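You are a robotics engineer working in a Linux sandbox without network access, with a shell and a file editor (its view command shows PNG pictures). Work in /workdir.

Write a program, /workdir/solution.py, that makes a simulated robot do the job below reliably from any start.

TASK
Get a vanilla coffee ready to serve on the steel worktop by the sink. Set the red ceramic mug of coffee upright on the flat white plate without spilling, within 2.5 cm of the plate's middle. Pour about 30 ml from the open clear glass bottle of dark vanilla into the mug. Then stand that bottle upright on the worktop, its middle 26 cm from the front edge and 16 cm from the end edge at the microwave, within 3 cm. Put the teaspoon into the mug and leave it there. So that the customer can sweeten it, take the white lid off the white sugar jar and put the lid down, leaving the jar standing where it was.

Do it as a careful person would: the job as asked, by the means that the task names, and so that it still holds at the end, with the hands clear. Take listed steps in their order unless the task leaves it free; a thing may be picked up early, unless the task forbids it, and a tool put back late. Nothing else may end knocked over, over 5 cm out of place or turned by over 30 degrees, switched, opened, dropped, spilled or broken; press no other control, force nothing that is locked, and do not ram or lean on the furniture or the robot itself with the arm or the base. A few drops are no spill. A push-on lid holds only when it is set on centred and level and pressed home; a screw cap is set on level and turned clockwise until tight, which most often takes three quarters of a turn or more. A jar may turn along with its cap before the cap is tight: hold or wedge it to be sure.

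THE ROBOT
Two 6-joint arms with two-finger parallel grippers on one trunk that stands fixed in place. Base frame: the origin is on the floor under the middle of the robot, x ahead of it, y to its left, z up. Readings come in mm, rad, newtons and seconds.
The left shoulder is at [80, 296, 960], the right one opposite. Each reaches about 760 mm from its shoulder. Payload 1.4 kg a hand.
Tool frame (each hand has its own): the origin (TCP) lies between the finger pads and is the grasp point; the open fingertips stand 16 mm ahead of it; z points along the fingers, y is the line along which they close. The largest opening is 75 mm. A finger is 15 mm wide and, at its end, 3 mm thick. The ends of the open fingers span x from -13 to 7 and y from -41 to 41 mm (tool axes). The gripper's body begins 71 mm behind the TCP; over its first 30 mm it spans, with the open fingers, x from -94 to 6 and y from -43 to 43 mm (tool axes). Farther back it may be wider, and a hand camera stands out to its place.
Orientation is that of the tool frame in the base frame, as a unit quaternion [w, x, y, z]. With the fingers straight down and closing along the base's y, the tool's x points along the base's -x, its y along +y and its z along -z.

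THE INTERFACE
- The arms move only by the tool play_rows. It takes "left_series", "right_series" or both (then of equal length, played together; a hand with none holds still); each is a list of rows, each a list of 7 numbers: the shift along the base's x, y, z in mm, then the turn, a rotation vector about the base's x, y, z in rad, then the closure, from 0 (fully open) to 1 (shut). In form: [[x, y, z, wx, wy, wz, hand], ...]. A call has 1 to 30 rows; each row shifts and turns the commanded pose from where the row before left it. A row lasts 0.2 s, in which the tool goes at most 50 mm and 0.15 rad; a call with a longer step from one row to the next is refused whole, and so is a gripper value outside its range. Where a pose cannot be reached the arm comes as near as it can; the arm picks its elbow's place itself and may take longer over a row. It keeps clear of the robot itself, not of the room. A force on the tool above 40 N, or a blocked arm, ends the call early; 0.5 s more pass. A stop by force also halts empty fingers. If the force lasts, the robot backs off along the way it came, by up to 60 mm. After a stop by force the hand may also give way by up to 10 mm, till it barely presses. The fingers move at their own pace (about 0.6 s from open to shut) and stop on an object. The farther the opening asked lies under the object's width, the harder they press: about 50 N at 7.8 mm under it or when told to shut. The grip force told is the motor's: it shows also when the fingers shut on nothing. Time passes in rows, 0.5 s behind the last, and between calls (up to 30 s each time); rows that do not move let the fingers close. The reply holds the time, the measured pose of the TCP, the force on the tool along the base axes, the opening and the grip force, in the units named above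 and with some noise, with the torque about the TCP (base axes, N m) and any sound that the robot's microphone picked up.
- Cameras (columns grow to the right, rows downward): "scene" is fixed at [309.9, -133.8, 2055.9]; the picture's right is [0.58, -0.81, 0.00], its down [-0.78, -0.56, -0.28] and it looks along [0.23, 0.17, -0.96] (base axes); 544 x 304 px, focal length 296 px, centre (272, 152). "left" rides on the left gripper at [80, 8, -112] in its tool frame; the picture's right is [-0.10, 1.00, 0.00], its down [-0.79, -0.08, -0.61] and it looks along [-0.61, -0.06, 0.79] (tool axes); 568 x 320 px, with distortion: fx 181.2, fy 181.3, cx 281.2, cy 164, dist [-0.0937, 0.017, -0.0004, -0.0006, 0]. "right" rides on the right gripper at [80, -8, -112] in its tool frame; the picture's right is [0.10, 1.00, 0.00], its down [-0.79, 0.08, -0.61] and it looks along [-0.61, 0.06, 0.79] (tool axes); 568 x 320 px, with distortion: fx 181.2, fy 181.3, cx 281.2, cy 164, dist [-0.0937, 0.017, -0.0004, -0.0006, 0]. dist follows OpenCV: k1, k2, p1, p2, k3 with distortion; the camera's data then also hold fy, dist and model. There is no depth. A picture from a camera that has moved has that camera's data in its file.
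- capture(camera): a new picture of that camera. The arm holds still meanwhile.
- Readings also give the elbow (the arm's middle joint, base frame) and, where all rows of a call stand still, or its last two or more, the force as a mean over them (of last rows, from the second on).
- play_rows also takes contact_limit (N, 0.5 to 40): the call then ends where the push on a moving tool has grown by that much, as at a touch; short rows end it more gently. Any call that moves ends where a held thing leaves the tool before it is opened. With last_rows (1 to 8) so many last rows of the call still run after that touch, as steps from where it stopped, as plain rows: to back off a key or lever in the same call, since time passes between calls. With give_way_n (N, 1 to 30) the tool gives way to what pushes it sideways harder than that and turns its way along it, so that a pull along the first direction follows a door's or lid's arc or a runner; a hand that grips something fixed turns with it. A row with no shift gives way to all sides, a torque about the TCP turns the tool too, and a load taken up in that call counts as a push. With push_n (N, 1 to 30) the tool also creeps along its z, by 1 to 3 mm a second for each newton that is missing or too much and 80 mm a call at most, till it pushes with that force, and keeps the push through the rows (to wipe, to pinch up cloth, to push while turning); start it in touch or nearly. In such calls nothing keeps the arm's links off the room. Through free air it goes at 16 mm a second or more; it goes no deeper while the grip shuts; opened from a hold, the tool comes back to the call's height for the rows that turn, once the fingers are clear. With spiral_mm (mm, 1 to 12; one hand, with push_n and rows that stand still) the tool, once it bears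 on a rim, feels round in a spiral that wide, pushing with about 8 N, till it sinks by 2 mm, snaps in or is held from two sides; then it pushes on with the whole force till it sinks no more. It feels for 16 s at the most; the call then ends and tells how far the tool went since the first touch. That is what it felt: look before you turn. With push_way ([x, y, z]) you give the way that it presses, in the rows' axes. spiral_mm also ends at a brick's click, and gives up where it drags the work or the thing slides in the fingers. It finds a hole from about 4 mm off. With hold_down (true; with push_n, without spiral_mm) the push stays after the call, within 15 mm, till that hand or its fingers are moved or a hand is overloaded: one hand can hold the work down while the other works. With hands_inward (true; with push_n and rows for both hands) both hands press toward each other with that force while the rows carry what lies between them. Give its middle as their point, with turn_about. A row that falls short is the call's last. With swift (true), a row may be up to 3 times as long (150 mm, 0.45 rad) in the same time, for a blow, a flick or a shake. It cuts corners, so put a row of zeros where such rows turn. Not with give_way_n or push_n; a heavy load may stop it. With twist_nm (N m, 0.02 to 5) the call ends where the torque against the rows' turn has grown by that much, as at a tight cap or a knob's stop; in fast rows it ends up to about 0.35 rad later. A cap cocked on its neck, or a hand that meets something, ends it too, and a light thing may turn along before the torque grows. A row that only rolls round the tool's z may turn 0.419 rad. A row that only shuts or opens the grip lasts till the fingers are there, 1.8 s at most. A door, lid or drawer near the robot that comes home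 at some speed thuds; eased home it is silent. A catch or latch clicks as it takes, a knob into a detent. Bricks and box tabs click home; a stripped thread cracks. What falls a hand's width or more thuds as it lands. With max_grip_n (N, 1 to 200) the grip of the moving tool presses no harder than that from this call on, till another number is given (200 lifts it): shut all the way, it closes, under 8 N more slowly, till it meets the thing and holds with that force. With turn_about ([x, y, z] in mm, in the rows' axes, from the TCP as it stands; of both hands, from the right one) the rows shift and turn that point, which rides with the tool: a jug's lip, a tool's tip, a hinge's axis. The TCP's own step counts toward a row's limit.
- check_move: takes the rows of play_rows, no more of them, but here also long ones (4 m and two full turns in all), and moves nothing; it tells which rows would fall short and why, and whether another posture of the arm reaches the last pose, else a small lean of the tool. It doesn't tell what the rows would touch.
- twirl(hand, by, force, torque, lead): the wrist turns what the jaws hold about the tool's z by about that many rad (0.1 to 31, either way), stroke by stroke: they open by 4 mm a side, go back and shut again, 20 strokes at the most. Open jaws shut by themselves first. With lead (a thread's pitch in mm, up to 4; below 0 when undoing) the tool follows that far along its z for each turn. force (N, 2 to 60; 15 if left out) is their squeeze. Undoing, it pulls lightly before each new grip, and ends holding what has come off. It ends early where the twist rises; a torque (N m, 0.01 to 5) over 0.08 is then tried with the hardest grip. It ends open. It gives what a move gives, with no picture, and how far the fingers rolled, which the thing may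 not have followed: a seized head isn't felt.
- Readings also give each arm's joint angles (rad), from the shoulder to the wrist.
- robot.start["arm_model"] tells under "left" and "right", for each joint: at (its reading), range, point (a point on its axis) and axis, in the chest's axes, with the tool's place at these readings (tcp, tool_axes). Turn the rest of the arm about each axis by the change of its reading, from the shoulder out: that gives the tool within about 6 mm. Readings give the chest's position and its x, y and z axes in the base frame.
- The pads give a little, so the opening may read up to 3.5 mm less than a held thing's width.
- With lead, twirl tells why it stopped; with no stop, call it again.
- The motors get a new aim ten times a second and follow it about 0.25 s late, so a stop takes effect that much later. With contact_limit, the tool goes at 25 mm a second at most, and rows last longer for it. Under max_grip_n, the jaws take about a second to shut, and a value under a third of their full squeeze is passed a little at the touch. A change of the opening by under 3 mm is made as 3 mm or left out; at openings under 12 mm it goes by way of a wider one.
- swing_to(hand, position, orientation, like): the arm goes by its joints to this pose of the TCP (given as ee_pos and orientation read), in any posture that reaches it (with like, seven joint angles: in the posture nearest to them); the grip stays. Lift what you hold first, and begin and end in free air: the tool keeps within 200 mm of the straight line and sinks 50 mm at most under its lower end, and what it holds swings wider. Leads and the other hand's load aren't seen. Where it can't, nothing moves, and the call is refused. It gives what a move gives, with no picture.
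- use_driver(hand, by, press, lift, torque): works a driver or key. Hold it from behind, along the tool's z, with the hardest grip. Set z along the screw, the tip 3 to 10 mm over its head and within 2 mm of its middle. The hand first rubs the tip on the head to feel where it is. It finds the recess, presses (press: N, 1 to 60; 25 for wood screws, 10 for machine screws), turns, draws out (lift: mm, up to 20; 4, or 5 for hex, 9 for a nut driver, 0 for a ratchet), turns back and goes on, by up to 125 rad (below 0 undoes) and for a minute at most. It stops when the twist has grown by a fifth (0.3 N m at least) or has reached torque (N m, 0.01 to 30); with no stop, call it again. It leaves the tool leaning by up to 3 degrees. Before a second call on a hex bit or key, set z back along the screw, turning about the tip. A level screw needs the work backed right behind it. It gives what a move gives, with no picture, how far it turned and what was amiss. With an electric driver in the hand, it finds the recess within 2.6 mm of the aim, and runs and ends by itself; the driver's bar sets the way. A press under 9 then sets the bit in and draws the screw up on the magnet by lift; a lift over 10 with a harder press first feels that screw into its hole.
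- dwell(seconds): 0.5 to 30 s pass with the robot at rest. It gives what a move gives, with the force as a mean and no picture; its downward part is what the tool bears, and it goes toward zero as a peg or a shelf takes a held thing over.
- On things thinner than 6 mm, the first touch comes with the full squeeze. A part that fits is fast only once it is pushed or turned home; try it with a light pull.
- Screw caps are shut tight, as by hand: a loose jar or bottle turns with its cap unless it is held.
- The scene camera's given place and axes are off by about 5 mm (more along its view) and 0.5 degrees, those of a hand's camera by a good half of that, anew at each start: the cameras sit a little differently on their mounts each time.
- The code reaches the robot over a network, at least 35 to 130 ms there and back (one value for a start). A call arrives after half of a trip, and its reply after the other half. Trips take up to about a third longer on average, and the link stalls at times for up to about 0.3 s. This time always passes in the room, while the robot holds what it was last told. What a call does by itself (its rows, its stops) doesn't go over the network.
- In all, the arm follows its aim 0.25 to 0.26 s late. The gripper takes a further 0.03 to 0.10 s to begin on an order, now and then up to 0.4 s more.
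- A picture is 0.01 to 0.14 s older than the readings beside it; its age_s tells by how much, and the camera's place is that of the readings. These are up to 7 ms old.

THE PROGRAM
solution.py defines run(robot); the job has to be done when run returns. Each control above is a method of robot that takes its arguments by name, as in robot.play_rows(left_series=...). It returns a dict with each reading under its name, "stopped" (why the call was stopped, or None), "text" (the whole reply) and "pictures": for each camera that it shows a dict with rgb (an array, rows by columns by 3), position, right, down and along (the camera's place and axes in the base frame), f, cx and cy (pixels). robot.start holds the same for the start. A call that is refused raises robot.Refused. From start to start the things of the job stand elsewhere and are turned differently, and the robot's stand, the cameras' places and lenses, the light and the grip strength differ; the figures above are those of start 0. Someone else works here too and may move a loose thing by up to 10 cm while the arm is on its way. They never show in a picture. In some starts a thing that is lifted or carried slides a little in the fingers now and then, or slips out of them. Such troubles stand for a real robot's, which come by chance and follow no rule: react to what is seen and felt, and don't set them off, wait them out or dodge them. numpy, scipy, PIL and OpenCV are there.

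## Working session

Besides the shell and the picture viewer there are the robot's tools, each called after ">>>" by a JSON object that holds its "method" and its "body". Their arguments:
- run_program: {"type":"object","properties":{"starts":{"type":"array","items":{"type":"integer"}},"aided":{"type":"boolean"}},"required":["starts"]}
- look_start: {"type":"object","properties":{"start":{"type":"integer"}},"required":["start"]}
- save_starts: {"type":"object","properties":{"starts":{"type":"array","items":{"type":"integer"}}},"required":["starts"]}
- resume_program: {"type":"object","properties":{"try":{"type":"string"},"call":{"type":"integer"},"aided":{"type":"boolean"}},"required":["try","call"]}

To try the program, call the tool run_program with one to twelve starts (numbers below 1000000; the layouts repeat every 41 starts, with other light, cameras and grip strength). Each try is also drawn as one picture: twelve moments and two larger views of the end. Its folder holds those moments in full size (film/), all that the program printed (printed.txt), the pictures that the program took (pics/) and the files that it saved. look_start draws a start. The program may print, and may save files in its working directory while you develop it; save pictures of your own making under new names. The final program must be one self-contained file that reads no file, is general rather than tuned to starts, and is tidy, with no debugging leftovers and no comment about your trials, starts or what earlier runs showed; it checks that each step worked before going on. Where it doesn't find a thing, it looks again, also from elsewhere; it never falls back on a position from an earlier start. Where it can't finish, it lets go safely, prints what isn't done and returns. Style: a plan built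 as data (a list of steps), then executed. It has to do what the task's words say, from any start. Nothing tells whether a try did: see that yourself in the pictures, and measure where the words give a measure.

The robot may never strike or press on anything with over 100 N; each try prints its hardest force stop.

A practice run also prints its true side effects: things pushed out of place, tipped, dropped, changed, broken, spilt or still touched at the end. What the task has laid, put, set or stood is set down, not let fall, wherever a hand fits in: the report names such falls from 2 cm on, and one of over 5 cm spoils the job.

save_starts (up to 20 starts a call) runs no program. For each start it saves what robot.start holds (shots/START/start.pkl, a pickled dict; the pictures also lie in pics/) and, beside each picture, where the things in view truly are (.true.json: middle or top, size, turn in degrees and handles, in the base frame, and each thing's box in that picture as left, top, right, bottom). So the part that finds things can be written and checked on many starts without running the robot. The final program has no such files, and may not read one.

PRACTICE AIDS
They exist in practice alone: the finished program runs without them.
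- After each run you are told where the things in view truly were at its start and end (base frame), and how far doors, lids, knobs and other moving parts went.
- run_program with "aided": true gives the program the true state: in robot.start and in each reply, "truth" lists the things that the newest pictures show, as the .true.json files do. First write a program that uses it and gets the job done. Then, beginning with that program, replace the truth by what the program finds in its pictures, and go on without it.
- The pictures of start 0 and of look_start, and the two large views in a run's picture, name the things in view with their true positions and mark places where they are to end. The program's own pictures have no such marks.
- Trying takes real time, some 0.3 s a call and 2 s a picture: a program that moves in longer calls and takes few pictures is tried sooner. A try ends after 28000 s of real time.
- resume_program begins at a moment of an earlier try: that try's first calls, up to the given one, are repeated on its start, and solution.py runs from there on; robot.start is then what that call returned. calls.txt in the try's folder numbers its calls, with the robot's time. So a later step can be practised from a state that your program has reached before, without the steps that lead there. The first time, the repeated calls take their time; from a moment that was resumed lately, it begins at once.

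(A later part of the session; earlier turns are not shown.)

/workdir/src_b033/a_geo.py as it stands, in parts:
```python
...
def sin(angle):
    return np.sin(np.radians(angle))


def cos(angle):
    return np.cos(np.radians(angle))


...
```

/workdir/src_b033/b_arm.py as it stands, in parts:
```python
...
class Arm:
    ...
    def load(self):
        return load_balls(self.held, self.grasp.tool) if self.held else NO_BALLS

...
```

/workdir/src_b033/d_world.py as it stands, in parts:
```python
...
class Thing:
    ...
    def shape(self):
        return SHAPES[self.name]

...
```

```bash
cd /workdir && ls runs/034_start3021 runs/034_start3021/pics | head -20; cat t55.py; cat > t86.py <<'E'
import numpy as np
# start: mug end (x,y,turn), plate end, bottle end, cap, spoon end, jar start, jar end
D={3012:((622,-81,119),(617,-90),(566,177),(450,280),(651,-101),(450,190),(452,191)),
3013:((558,-123,131),(571,-128),(601,237),(500,330),(587,-125),(467,48),(470,42)),
3014:((585,-108,118),(580,-124),(609,239),(500,330),(610,-117),(425,-76),(426,-81)),
3015:((524,-55,123),(530,-58),(560,192),(450,280),(547,-66),(392,162),(392,163)),
3016:((559,-181,117),(561,-190),(558,100),(450,180),(579,-179),(466,-2),(468,1)),
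3017:((528,-13,119),(530,-21),(573,286),(450,380),(549,-18),(393,203),(394,208)),
3018:((573,-223,121),(580,-234),(621,146),(500,230),(597,-233),(408,-188),(409,-190)),
3019:((530,-57,122),(545,-55),(580,187),(450,280),(546,-60),(379,154),(382,153)),
3020:((618,-182,110),(613,-190),(562,88),(450,180),(643,-199),(438,-99),(440,-100)),
3021:((527,0,118),(530,-5),(562,239),(450,330),(555,-4),(395,240),(398,243)),
3022:((684,-38,82),(698,-47),(608,231),(500,330),(703,-52),(491,88),(489,89)),
3023:((561,-143,117),(560,-154),(612,136),(500,230),(586,-152),(567,60),(567,63))}
n=np.linalg.norm;A=np.array
for s,(m,p,b,c,sp,j0,j1) in D.items():
    a=np.radians(m[2]);body=A(m[:2])-19*A([np.cos(a),np.sin(a)])
    print(s,'mug mid %.0f body %.0f | bottle %.0f | spoon-body %.0f | jar %.0f'%(n(A(m[:2])-p),n(body-p),n(A(b)-A(c)-(110,-90)),n(body-sp),n(A(j0)-j1)))
E
python t86.py
```

```text
runs/034_start3021:
calls.txt
film
film.png
pics
printed.txt
solution.py

runs/034_start3021/pics:
000_left.json
000_left.png
000_right.json
000_right.png
000_scene.json
000_scene.png
004_scene.json
004_scene.png
005_left.json
005_left.png
006_right.json
"""held bottle at every pick and at the last check: python t55.py RUN..."""
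from pv import *
rows=[]
for r in sys.argv[1:]:
    L=rl2(r);ims=[]
    ix=[i for i,e in enumerate(L) if 'held_wall' in e[3].get('stack',[])]
    ix=[i for i in ix if 'pick' in L[i][3]['stack'] or i==ix[-1] or 'pick' in L[ix[ix.index(i)+1]][3]['stack'] and L[i][3]['poured']>26]
    for i in ix[:8]:
        w,v=state(L,i);a=w.arms[v.camera.name];P=a.held_pose@turn(2,heading(a.grasp.tool))
        u,h=np.meshgrid(np.arange(-27,27,.33),np.arange(75,-8,-.33));f=np.sqrt(np.maximum(23.5**2-u**2,0))
        im=sampled(v.rgb,*v.project(placed(inv(v.pose)@P,columns(-f,-u,h))));im=np.clip(255*(im/np.percentile(im,99))**.6,0,255).astype(np.uint8).copy()
        for z in range(0,80,10): cv2.line(im,(0,int((75-z)/.33)),(14,int((75-z)/.33)),(0,255,0))
        cv2.putText(im,'%s %d %.0fml'%(r[-3:],i,L[i][3]['poured']),(2,12),0,.45,(255,0,0));ims.append(im)
    rows.append(np.hstack(ims+[0*ims[0]]*(8-len(ims))))
cv2.imwrite('v/a.png',np.vstack(rows)[...,::-1])
3012 mug mid 10 body 16 | bottle 14 | spoon-body 20 | jar 2
3013 mug mid 14 body 9 | bottle 9 | spoon-body 21 | jar 7
3014 mug mid 17 body 14 | bottle 1 | spoon-body 18 | jar 5
3015 mug mid 7 body 14 | bottle 2 | spoon-body 14 | jar 1
3016 mug mid 9 body 10 | bottle 10 | spoon-body 22 | jar 4
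3017 mug mid 8 body 11 | bottle 14 | spoon-body 17 | jar 5
3018 mug mid 13 body 6 | bottle 13 | spoon-body 16 | jar 2
3019 mug mid 15 body 19 | bottle 20 | spoon-body 14 | jar 3
3020 mug mid 9 body 15 | bottle 3 | spoon-body 19 | jar 2
3021 mug mid 6 body 13 | bottle 2 | spoon-body 23 | jar 4
3022 mug mid 17 body 19 | bottle 9 | spoon-body 22 | jar 2
3023 mug mid 11 body 11 | bottle 4 | spoon-body 18 | jar 3
```

View /workdir/runs/034_start3021/film.png

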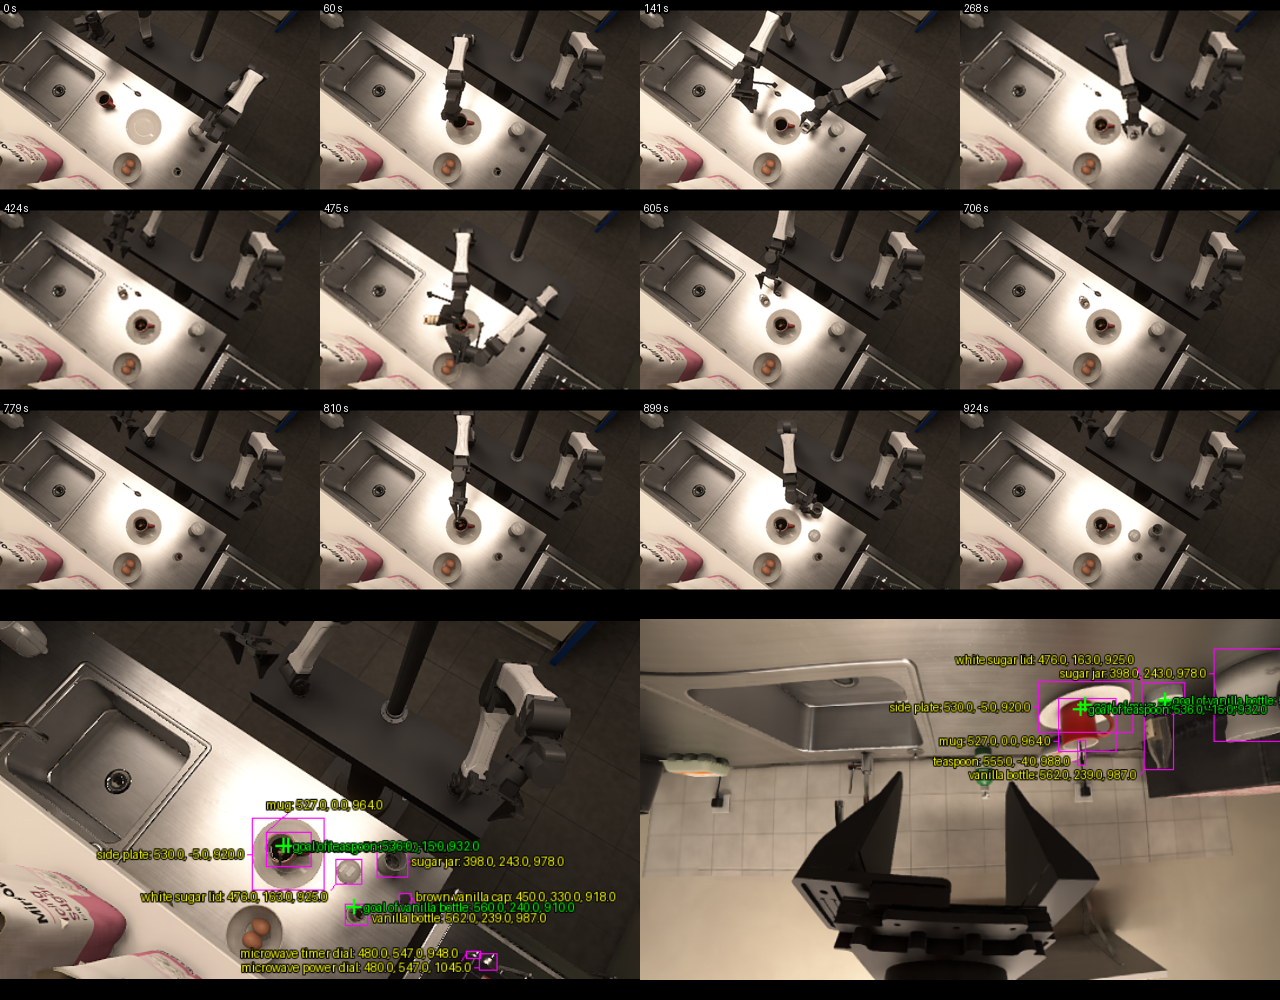

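```bash
cd /workdir && sed -n 1,6p runs/034_start3021/calls.txt | cut -c1-200; sed -n 66,84p runs/034_start3021/calls.txt | cut -c1-200; cat runs/034_start3021/pics/005_left.json | tr -d ' \n' | cut -c1-600; echo; grep -n "def bottle_wall" -A12 src/c_see.py; grep -n '"bottle"' -A3 src/c_see.py src/e_plan.py | sed -n 1,30p
```

```text
1 2.6 s play_rows
2 5.2 s play_rows
3 5.2 s capture
4 5.5 s capture
5 5.8 s capture
6 8.4 s play_rows
66 85.8 s capture
67 88.3 s play_rows
68 90.7 s play_rows
69 90.8 s capture
70 93.3 s play_rows
71 93.4 s capture
72 96.0 s play_rows
73 114.5 s play_rows
74 114.5 s capture
75 114.8 s capture
76 116.6 s play_rows
77 116.7 s capture
78 118.5 s play_rows
79 118.6 s capture
80 120.5 s play_rows
81 122.2 s play_rows
82 123.8 s play_rows
83 123.8 s capture
84 126.0 s play_rows
{"position":[92.1,328.6,1184.6],"right":[0.0159,0.9994,-0.03],"down":[0.0977,0.0284,0.9948],"along":[0.9951,-0.0187,-0.0972],"f":181.2,"cx":281.2,"cy":164.0,"fy":181.3,"dist":[-0.0937,0.017,-0.0004,-0.0006,0],"model":"radial","age_s":0.042}

352:def bottle_wall(view, pose):
353-    """The fine pattern on the bottle's wall toward -x, in rows of 1 mm from 20 mm under its foot."""
354-    angle, height = np.meshgrid(np.arange(124, 237, 2), np.arange(-20, 86))
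355-    points = placed(inv(view.pose) @ pose, columns(24.5 * cos(angle), 24.5 * sin(angle), height))
356-    light = np.log(sampled(view.rgb, *view.project(points)).mean(2) + 20)
357-    return light - cv2.GaussianBlur(light, (0, 0), 5)
358-
359-
360-def slide_between(before, after, low, high, most):
361-    """By how many mm what lay between two heights in one such pattern lies lower in another."""
362-    fits = cv2.matchTemplate(after, before[low + 20:high + 20, 10:-10], cv2.TM_CCOEFF_NORMED).max(1)
363-    slides = low + 20 - np.arange(len(fits))
364-    return slides[np.argmax(fits - np.abs(slides) / 500 - (np.abs(slides) > most))]
src/c_see.py:282:    "bottle": Round(((0, 23.5), (4, 24.5), (90, 24.5), (110, 22), (128, 15), (140, 11.5), (154, 11.5)),
src/c_see.py-283-                    ((154, 11),), ((1, 23.5), (18.5, 24.5), (70, 24.5)), "beige", (25, 64), 2.1),
src/c_see.py-284-    "spoon": Spoon(),
src/c_see.py-285-    "cap": Round(((0, 14.5), (16, 14.5)), ((16, 14.5),), ((0, 14.5),), "dark", (0, 16)),
--
src/e_plan.py:268:    "bottle": POURING + AT_FULL_STRETCH + BY_THE_NECK,
src/e_plan.py-269-    "spoon": [spoon_grasp(pitch, yaw, 85, cost) for yaw in (180, 0)
src/e_plan.py-270-              for pitch, cost in ((90, 0), (80, 0), (70, 1), (55, 2), (42, 4))] +
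src/e_plan.py-271-             [spoon_grasp(70, 180, 100, 5), spoon_grasp(64, 180, 101, 6)],
--
src/e_plan.py:398:              @ shift(z=-SHAPES["bottle"].height) @ grasp.tool)
src/e_plan.py-399-    back = np.interp(tilt, TILTS, (132, 62, 16, 13, 12, 10))
src/e_plan.py-400-    up = np.interp(tilt, TILTS, (100, 105, 82, 66, 57, 52)) + rise * np.interp(tilt, (20, 55), (1, 0))
src/e_plan.py-401-    way = facing - bearing(tipped[..., 0, 2], tipped[..., 1, 2])
--
src/e_plan.py:419:    good = good[Space(world, arm, WIDEST, skip="bottle").gaps(joints[good], touching=False) > 20]
src/e_plan.py-420-    far_wall = np.array([(34, 0, 50), (28, 20, 50), (28, -20, 50), (35, 0, 70.0)])
src/e_plan.py-421-    targets = placed(shift(*mug) @ turn(2, bearing(*rays[good, :2].T)), far_wall)
src/e_plan.py-422-    hands = arm_balls(arm.side, joints[good], WIDEST)[:, :len(finger_balls(0)) + 12]
--
src/e_plan.py:435:    space = Space(world, arm, 50, load_balls("bottle", grasp.tool), "bottle")
src/e_plan.py-436-    merits = space.merit(tools) - ways[2] / 40 - np.maximum(np.abs(ways[1]) - 58, 0) / 3
src/e_plan.py-437-    merits[merits < merits.reshape(-1, len(RISES)).max(1).repeat(len(RISES))] = NO_WAY
src/e_plan.py-438-    for index in np.argsort(-merits):
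```

```bash
cd /workdir && cat > t87.py <<'E'
"""frames with the bottle close before a hand camera, from the saved pictures"""
import sys,glob,json,cv2,numpy as np
rows=[]
for r in sys.argv[1:]:
    out=[]
    for f in sorted(glob.glob(f'runs/{r}/pics/*_[lr]*t.png')):
        im=cv2.imread(f);c=json.load(open(f[:-3]+'json'))
        if abs(c['right'][2])>.25: continue
        p=im[150:260,255:310].astype(float).reshape(-1,3);b,g,rr=p.T
        beige=((rr>b*1.18)&(g>b*1.08)&(rr<g*1.35)&(rr>50)).mean()
        # fingers shut on about 50 mm: camera low over the worktop
        if c['position'][2]<1075 and beige>.25: out.append((f,beige,c['position']))
    print(r,[(f[-13:-4].split('/')[-1],round(b,2),round(p[2])) for f,b,p in out])
    pick=out[:2]+out[-4:]
    ims=[]
    for f,b,p in pick:
        im=cv2.resize(cv2.imread(f)[90:320,200:360],None,fx=1.5,fy=1.5,interpolation=cv2.INTER_CUBIC)
        im=np.clip(255*(im/np.percentile(im,99))**.6,0,255).astype(np.uint8).copy()
        cv2.putText(im,r[-4:]+' '+f.split('/')[-1][:5],(2,14),0,.5,(0,255,0));ims.append(im)
    rows.append(np.hstack(ims+[0*ims[0]]*(6-len(ims))))
cv2.imwrite('v/a.png',np.vstack(rows))
E
python t87.py 034_start3021 034_start3014 034_start3017 | cut -c1-900
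```

```text
034_start3021 [('090_left', np.float64(0.85), 1028), ('092_left', np.float64(0.84), 954), ('097_left', np.float64(0.62), 943), ('105_left', np.float64(0.65), 992), ('138_left', np.float64(0.69), 991), ('145_left', np.float64(0.67), 994), ('152_left', np.float64(0.72), 994), ('156_left', np.float64(0.73), 993), ('173_right', np.float64(0.85), 998), ('175_right', np.float64(0.8), 956), ('181_right', np.float64(0.58), 947), ('189_right', np.float64(0.68), 988), ('192_right', np.float64(0.73), 988), ('207_right', np.float64(0.82), 1012), ('209_right', np.float64(0.84), 951), ('213_right', np.float64(0.63), 944), ('223_right', np.float64(0.69), 976), ('251_right', np.float64(0.84), 1024), ('253_right', np.float64(0.83), 951), ('258_right', np.float64(0.6), 945), ('264_right', np.float64(0.64), 990), ('302_right', np.float64(0.68), 991), ('306_right', np.float64(0.69), 991), ('321_right', np.f
034_start3014 [('000_left', np.float64(0.37), 996), ('000_right', np.float64(0.32), 996), ('026_right', np.float64(0.57), 1055), ('068_left', np.float64(0.85), 1074), ('070_left', np.float64(0.85), 1014), ('073_left', np.float64(0.84), 962), ('080_left', np.float64(0.73), 945), ('109_left', np.float64(0.85), 1064), ('111_left', np.float64(0.85), 1012), ('113_left', np.float64(0.84), 962), ('119_left', np.float64(0.72), 946), ('125_left', np.float64(0.7), 1001), ('156_left', np.float64(0.71), 998), ('163_left', np.float64(0.71), 1001), ('170_left', np.float64(0.71), 1002), ('174_left', np.float64(0.7), 1002), ('191_right', np.float64(0.85), 1050), ('193_right', np.float64(0.82), 969), ('197_right', np.float64(0.74), 954), ('207_right', np.float64(0.76), 1000), ('217_right', np.float64(0.77), 1001), ('249_right', np.float64(0.76), 1001), ('253_right', np.float64(0.75), 1001),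 ('269_left', 
034_start3017 [('033_right', np.float64(0.26), 1071), ('035_right', np.float64(0.25), 1071), ('065_left', np.float64(0.84), 1026), ('067_left', np.float64(0.85), 965), ('072_left', np.float64(0.76), 951), ('077_left', np.float64(0.76), 975), ('081_left', np.float64(0.76), 1000), ('084_left', np.float64(0.74), 1058), ('085_left', np.float64(0.75), 1058), ('089_left', np.float64(0.74), 1059), ('093_left', np.float64(0.75), 1059), ('097_left', np.float64(0.75), 1059), ('118_left', np.float64(0.74), 1061), ('127_left', np.float64(0.71), 1060), ('135_left', np.float64(0.73), 1061), ('139_left', np.float64(0.68), 1061), ('156_right', np.float64(0.91), 1004), ('158_right', np.float64(0.87), 954), ('163_right', np.float64(0.75), 950), ('168_right', np.float64(0.8), 976), ('175_right', np.float64(0.81), 994), ('179_right', np.float64(0.82), 994), ('183_right', np.float64(0.81), 994), ('187_right'
```

View /workdir/v/a.png

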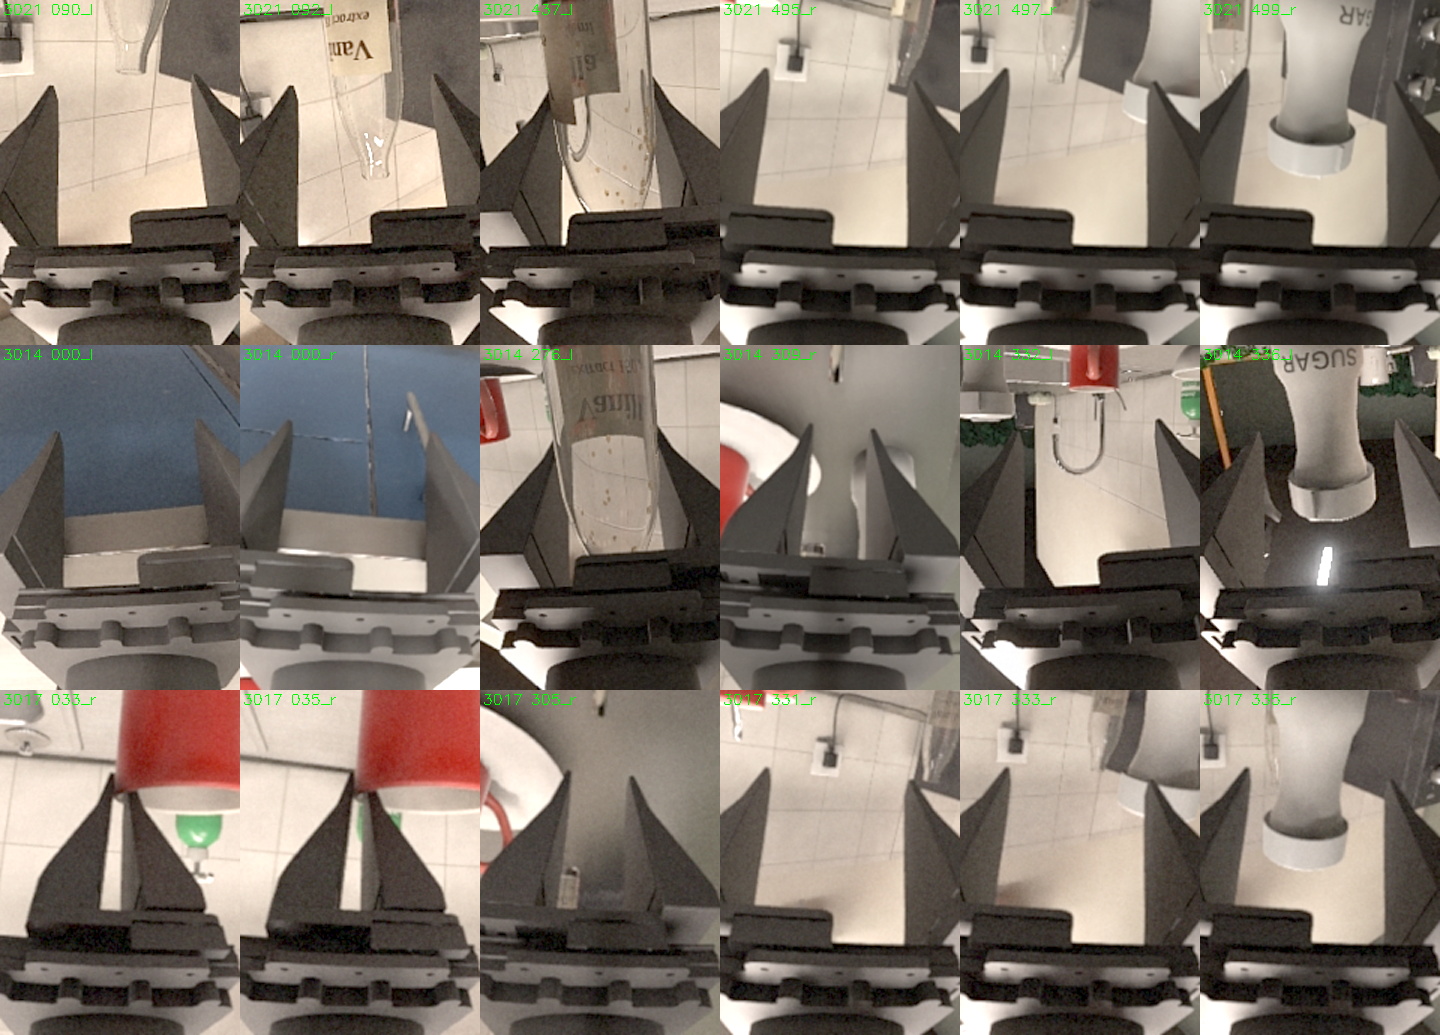

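```bash
cd /workdir && cat > t88.py <<'E'
"""bottle just after each grasp, rectified on a plane through the TCP"""
import sys,glob,json,cv2,numpy as np
rows=[]
for r in sys.argv[1:]:
    calls=[l.split() for l in open(f'runs/{r}/calls.txt')];ims=[]
    fs=sorted(glob.glob(f'runs/{r}/pics/*_[lr]*t.png'))
    for k,f in enumerate(fs[:-1]):
        c=json.load(open(f[:-3]+'json'));im=cv2.imread(f)
        prev=[g for g in fs[:k] if g[-7:]==f[-7:]]
        if not prev or not 925<c['position'][2]<975 or abs(c['right'][2])>.2: continue
        p=json.load(open(prev[-1][:-3]+'json'));n=int(f.split('/')[-1][:3]);m=int(prev[-1].split('/')[-1][:3])
        d=np.linalg.norm(np.subtract(p['position'],c['position']))
        if not(35<d<100 and 4<=n-m<=8): continue
        R=np.array([c['right'],c['down'],c['along']]);s=1 if 'left' in f else -1
        T=np.array([[-.10*s,1,0],[-.79,-.08*s,-.61],[-.61,-.06*s,.79]]);Rt=R.T@T
        tcp=np.array(c['position'])-Rt@[80,8*s,-112];fw=Rt[:,2]*(1,1,0);fw/=np.linalg.norm(fw);side=np.cross(fw,[0,0,1])
        u,h=np.meshgrid(np.arange(-32,32,.3),np.arange(95,-10,-.3));fr=np.sqrt(np.maximum(23.5**2-u**2,0))
        P=np.array([*tcp[:2],910])+u[...,None]*side-fr[...,None]*fw+h[...,None]*np.array([0,0,1])
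        q=(P-c['position'])@R.T;x=q[...,:2]/q[...,2:];r2=(x**2).sum(-1,keepdims=True);x=x*(1-.0937*r2+.017*r2**2)
        o=cv2.remap(im,(x[...,0]*181.2+281.2).astype('f'),(x[...,1]*181.3+164).astype('f'),cv2.INTER_CUBIC)
        o=np.clip(255*(o/np.percentile(o,99))**.6,0,255).astype(np.uint8).copy()
        for z in range(0,100,10): cv2.line(o,(0,int((95-z)/.3)),(14,int((95-z)/.3)),(0,255,0))
        cv2.putText(o,r[-4:]+' '+f.split('/')[-1][:5],(18,14),0,.5,(0,0,255));ims.append(o)
    ims=ims if len(ims)<=7 else ims[:3]+ims[-4:]
    rows.append(np.hstack(ims+[0*ims[0]]*(7-len(ims))))
cv2.imwrite('v/a.png',np.vstack(rows))
E
python t88.py 034_start3021 034_start3014 034_start3017
```

```text
(no output)
```

View /workdir/v/a.png

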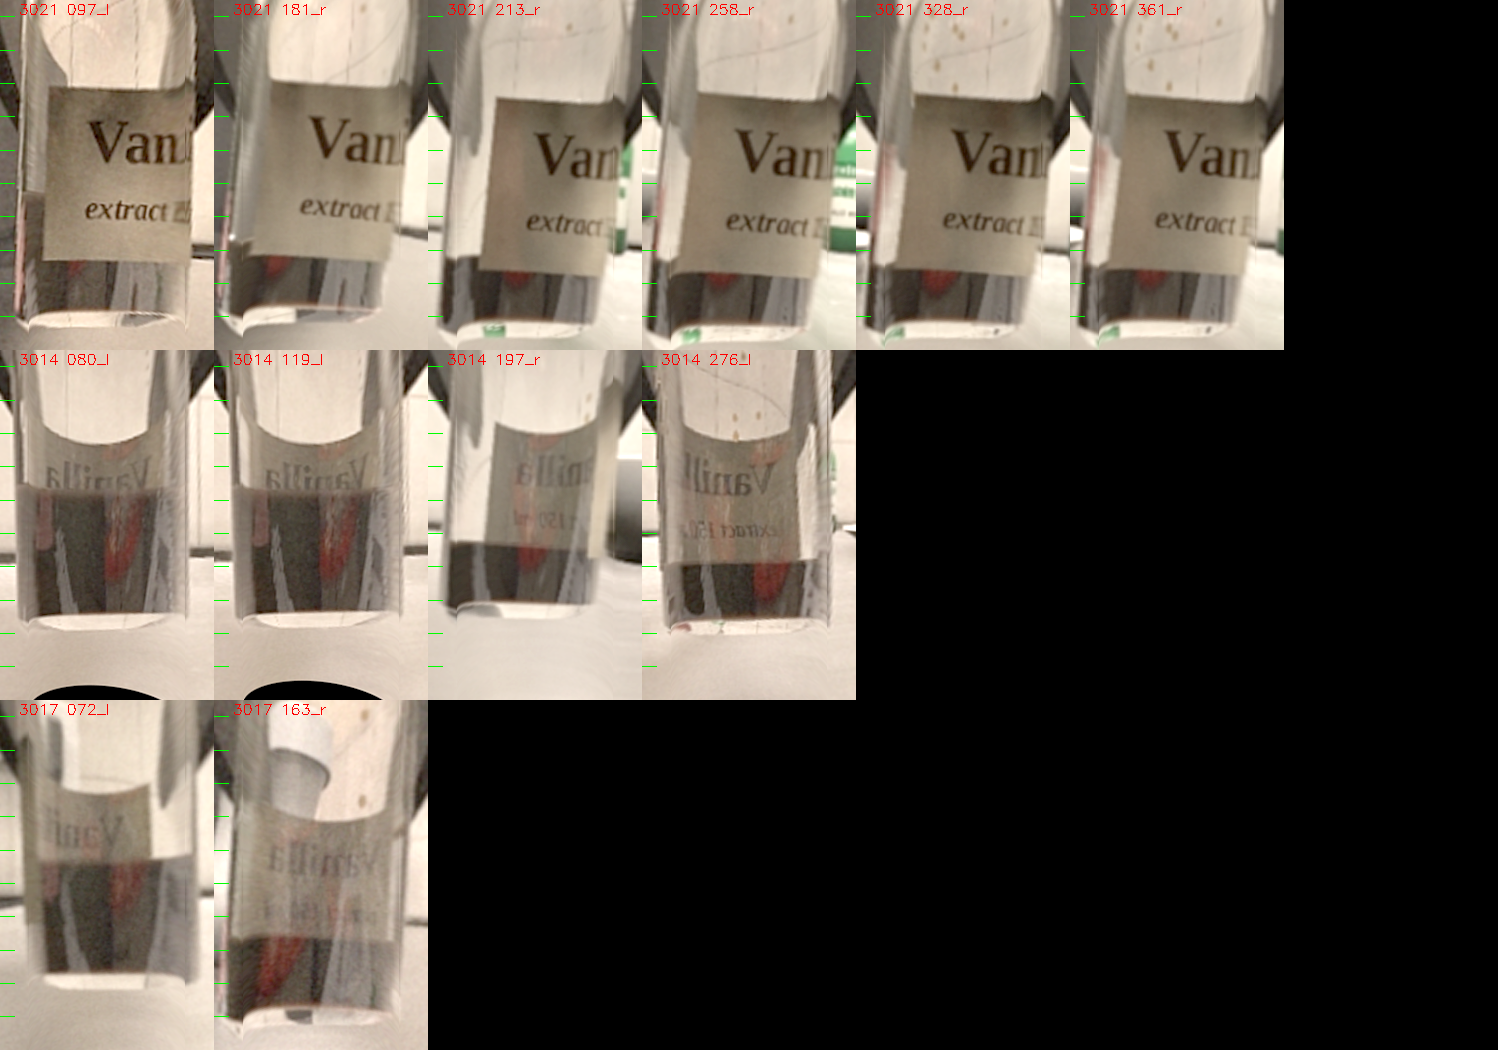

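```bash
cd /workdir && cat > t89.py <<'E'
import sys,glob,json,cv2,numpy as np
def crop(f,xy):
    c=json.load(open(f[:-3]+'json'));im=cv2.imread(f);R=np.array([c['right'],c['down'],c['along']])
    fw=(np.array([*xy,0])-c['position'])*(1,1,0);d=np.linalg.norm(fw);fw/=d;side=np.cross(fw,[0,0,1])
    u,h=np.meshgrid(np.arange(-45,45,.4),np.arange(110,-25,-.4))
    P=np.array([*xy,910])+u[...,None]*side-15*fw+h[...,None]*np.array([0,0,1])
    q=(P-c['position'])@R.T
    if q[...,2].min()<20: return None
    x=q[...,:2]/q[...,2:];r2=(x**2).sum(-1,keepdims=True);x=x*(1-.0937*r2+.017*r2**2)
    X,Y=(x[...,0]*181.2+281.2).astype('f'),(x[...,1]*181.3+164).astype('f')
    if not(0<X[200,112]<568 and 0<Y[250,112]<320) or d>260 or c['position'][2]>1060: return None
    o=cv2.remap(im,X,Y,cv2.INTER_CUBIC);o=np.clip(255*(o/np.percentile(o,99))**.6,0,255).astype(np.uint8).copy()
    for z in range(0,100,10): cv2.line(o,(0,int((110-z)/.4)),(14,int((110-z)/.4)),(0,255,0))
    cv2.putText(o,f[14:18]+' '+f.split('/')[-1][:5],(18,14),0,.5,(0,0,255));return d,o
rows=[]
for r,xy,lo in (('034_start3021',(562,239),440),('034_start3017',(573,286),250),('034_start3019',(580,187),200)):
    cs=[c for f in sorted(glob.glob(f'runs/{r}/pics/*_[lr]*t.png')) if int(f.split('/')[-1][:3])>lo and (c:=crop(f,xy))]
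    ims=[o for d,o in sorted(cs,key=lambda c:c[0])[:3]];rows.append(np.hstack(ims+[np.zeros((338,225,3),np.uint8)]*(3-len(ims))))
a=np.hstack(rows[:2])
b=np.hstack([cv2.resize(cv2.imread(f)[::-1,::-1][120:320,190:390],(338,338),interpolation=cv2.INTER_CUBIC) for f in ['runs/034_start3021/pics/097_left.png','runs/034_start3021/pics/437_left.png']])
b=np.hstack([b,np.zeros((338,a.shape[1]-b.shape[1],3),np.uint8)])
cv2.imwrite('v/a.png',np.vstack([a,b]))
E
python t89.py
```

```text
(no output)
```

View /workdir/v/a.png

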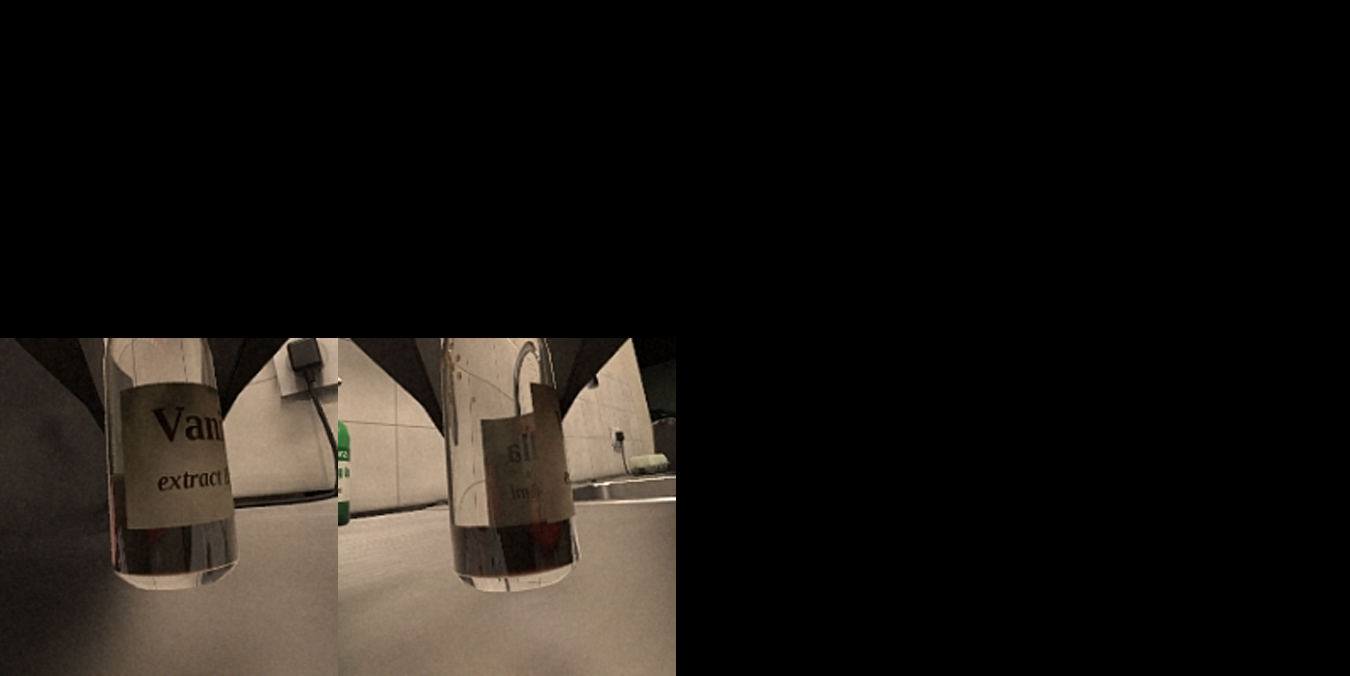

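```bash
cd /workdir && python - <<'E'
import glob,json,cv2,numpy as np
fs=[f for f in sorted(glob.glob('runs/034_start3017/pics/*_[lr]*t.png')) if 225<int(f.split('/')[-1][:3])<295 and json.load(open(f[:-3]+'json'))['position'][2]<1010]
print([f[-13:] for f in fs])
fs=['runs/034_start3017/pics/072_left.png']+fs[-4:]
ims=[]
for f in fs:
    im=cv2.resize(cv2.imread(f)[::-1,::-1][120:320,200:380],(270,300),interpolation=cv2.INTER_CUBIC)
    im=np.clip(255*(im/np.percentile(im,99))**.7,0,255).astype(np.uint8).copy();cv2.putText(im,f.split('/')[-1][:5],(4,14),0,.5,(0,0,255));ims.append(im)
cv2.imwrite('v/a.png',np.hstack(ims))
t=[]
for r in sorted(glob.glob('runs/034_*')):
    im=cv2.imread(sorted(glob.glob(r+'/pics/*_scene.png'))[-1]).copy();cv2.putText(im,r[-4:],(4,20),0,.7,(0,0,255),2);t.append(im)
cv2.imwrite('v/b.png',np.vstack([np.hstack(t[i:i+3]) for i in range(0,12,3)]))
E
cmp solution.py runs/034_start3023/solution.py && echo same
```

```text
['231_right.png', '240_right.png', '244_right.png', '/269_left.png']
same
```

View /workdir/v/a.png

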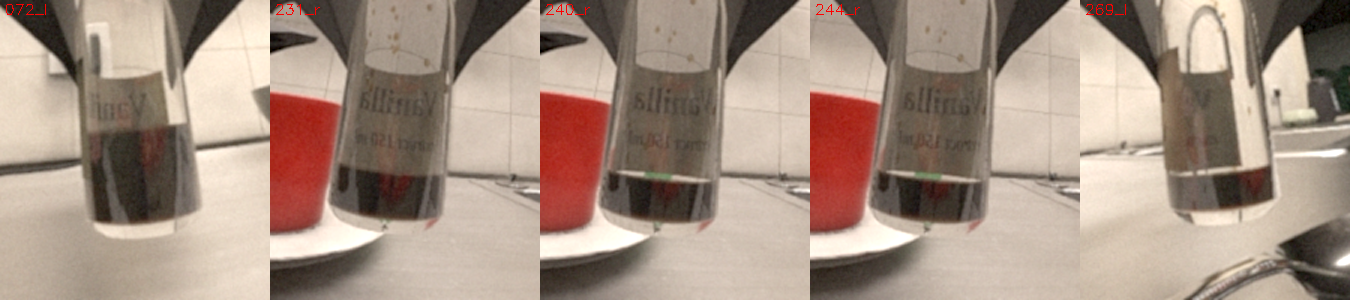

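View /workdir/v/b.png

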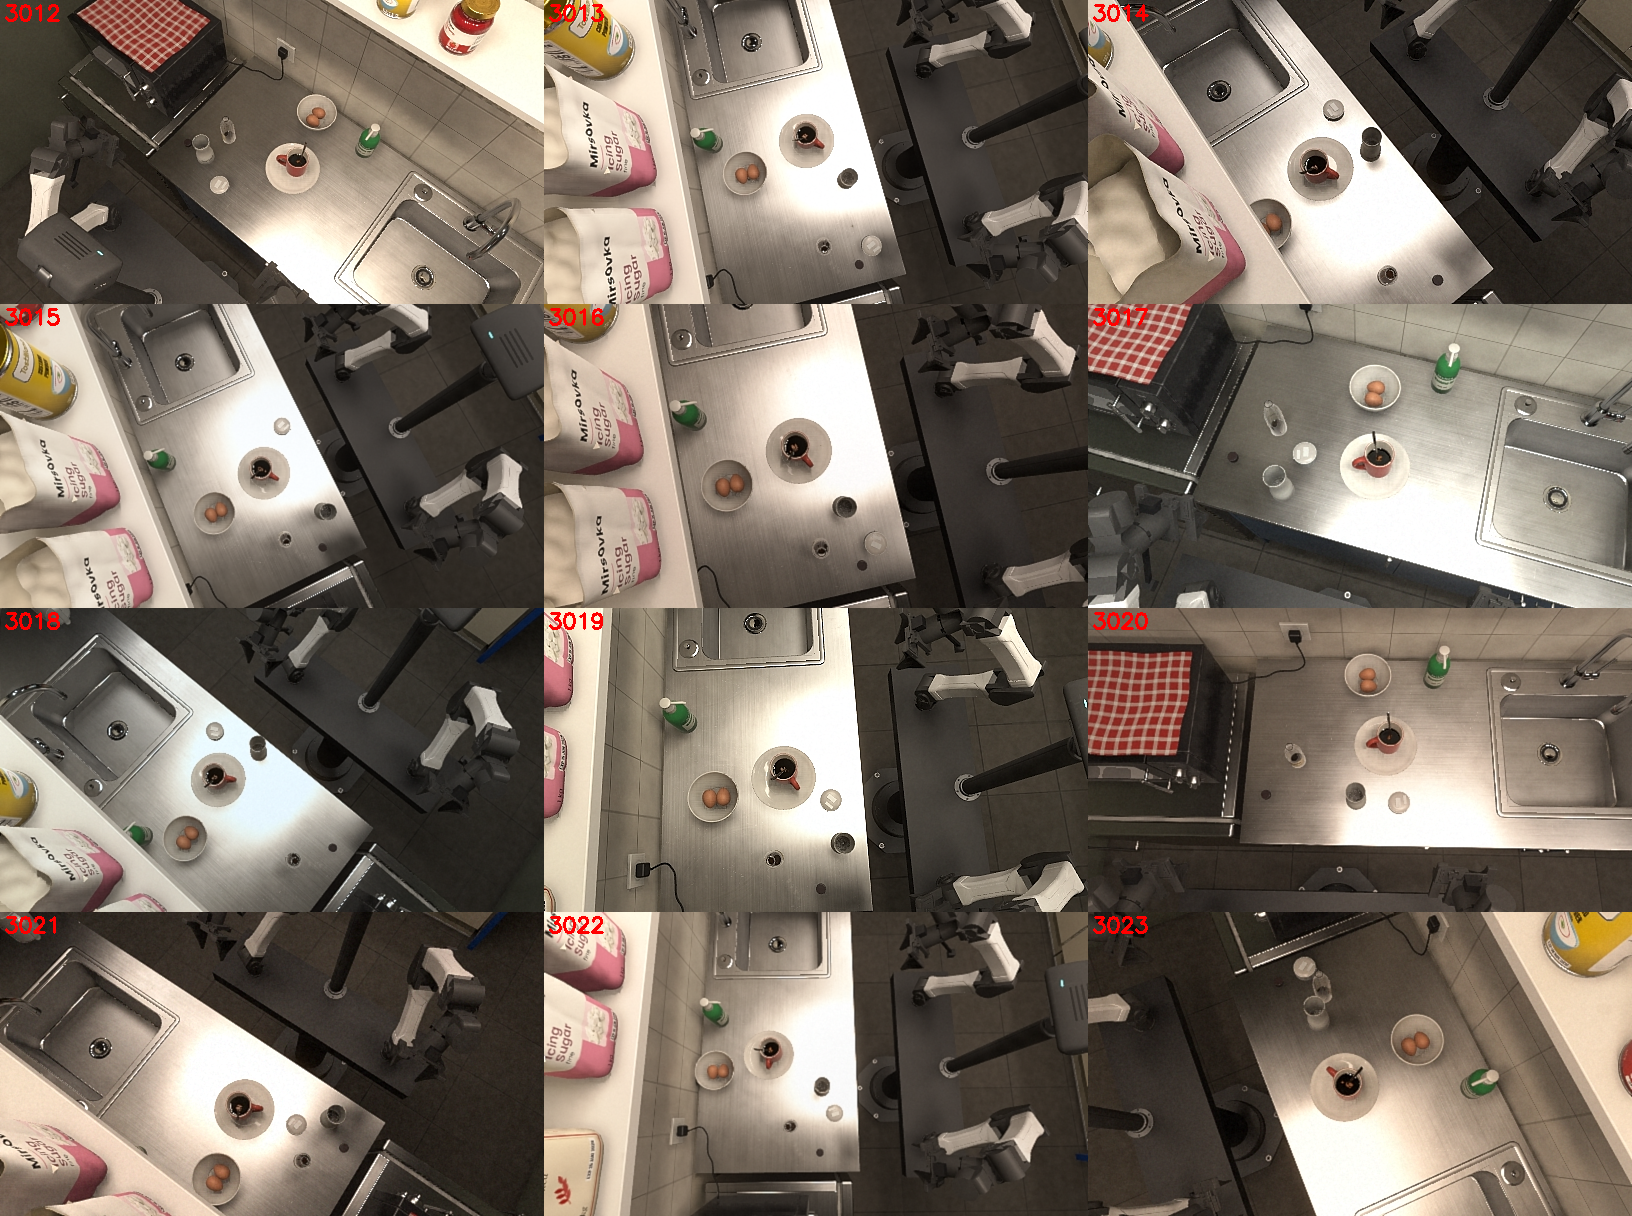

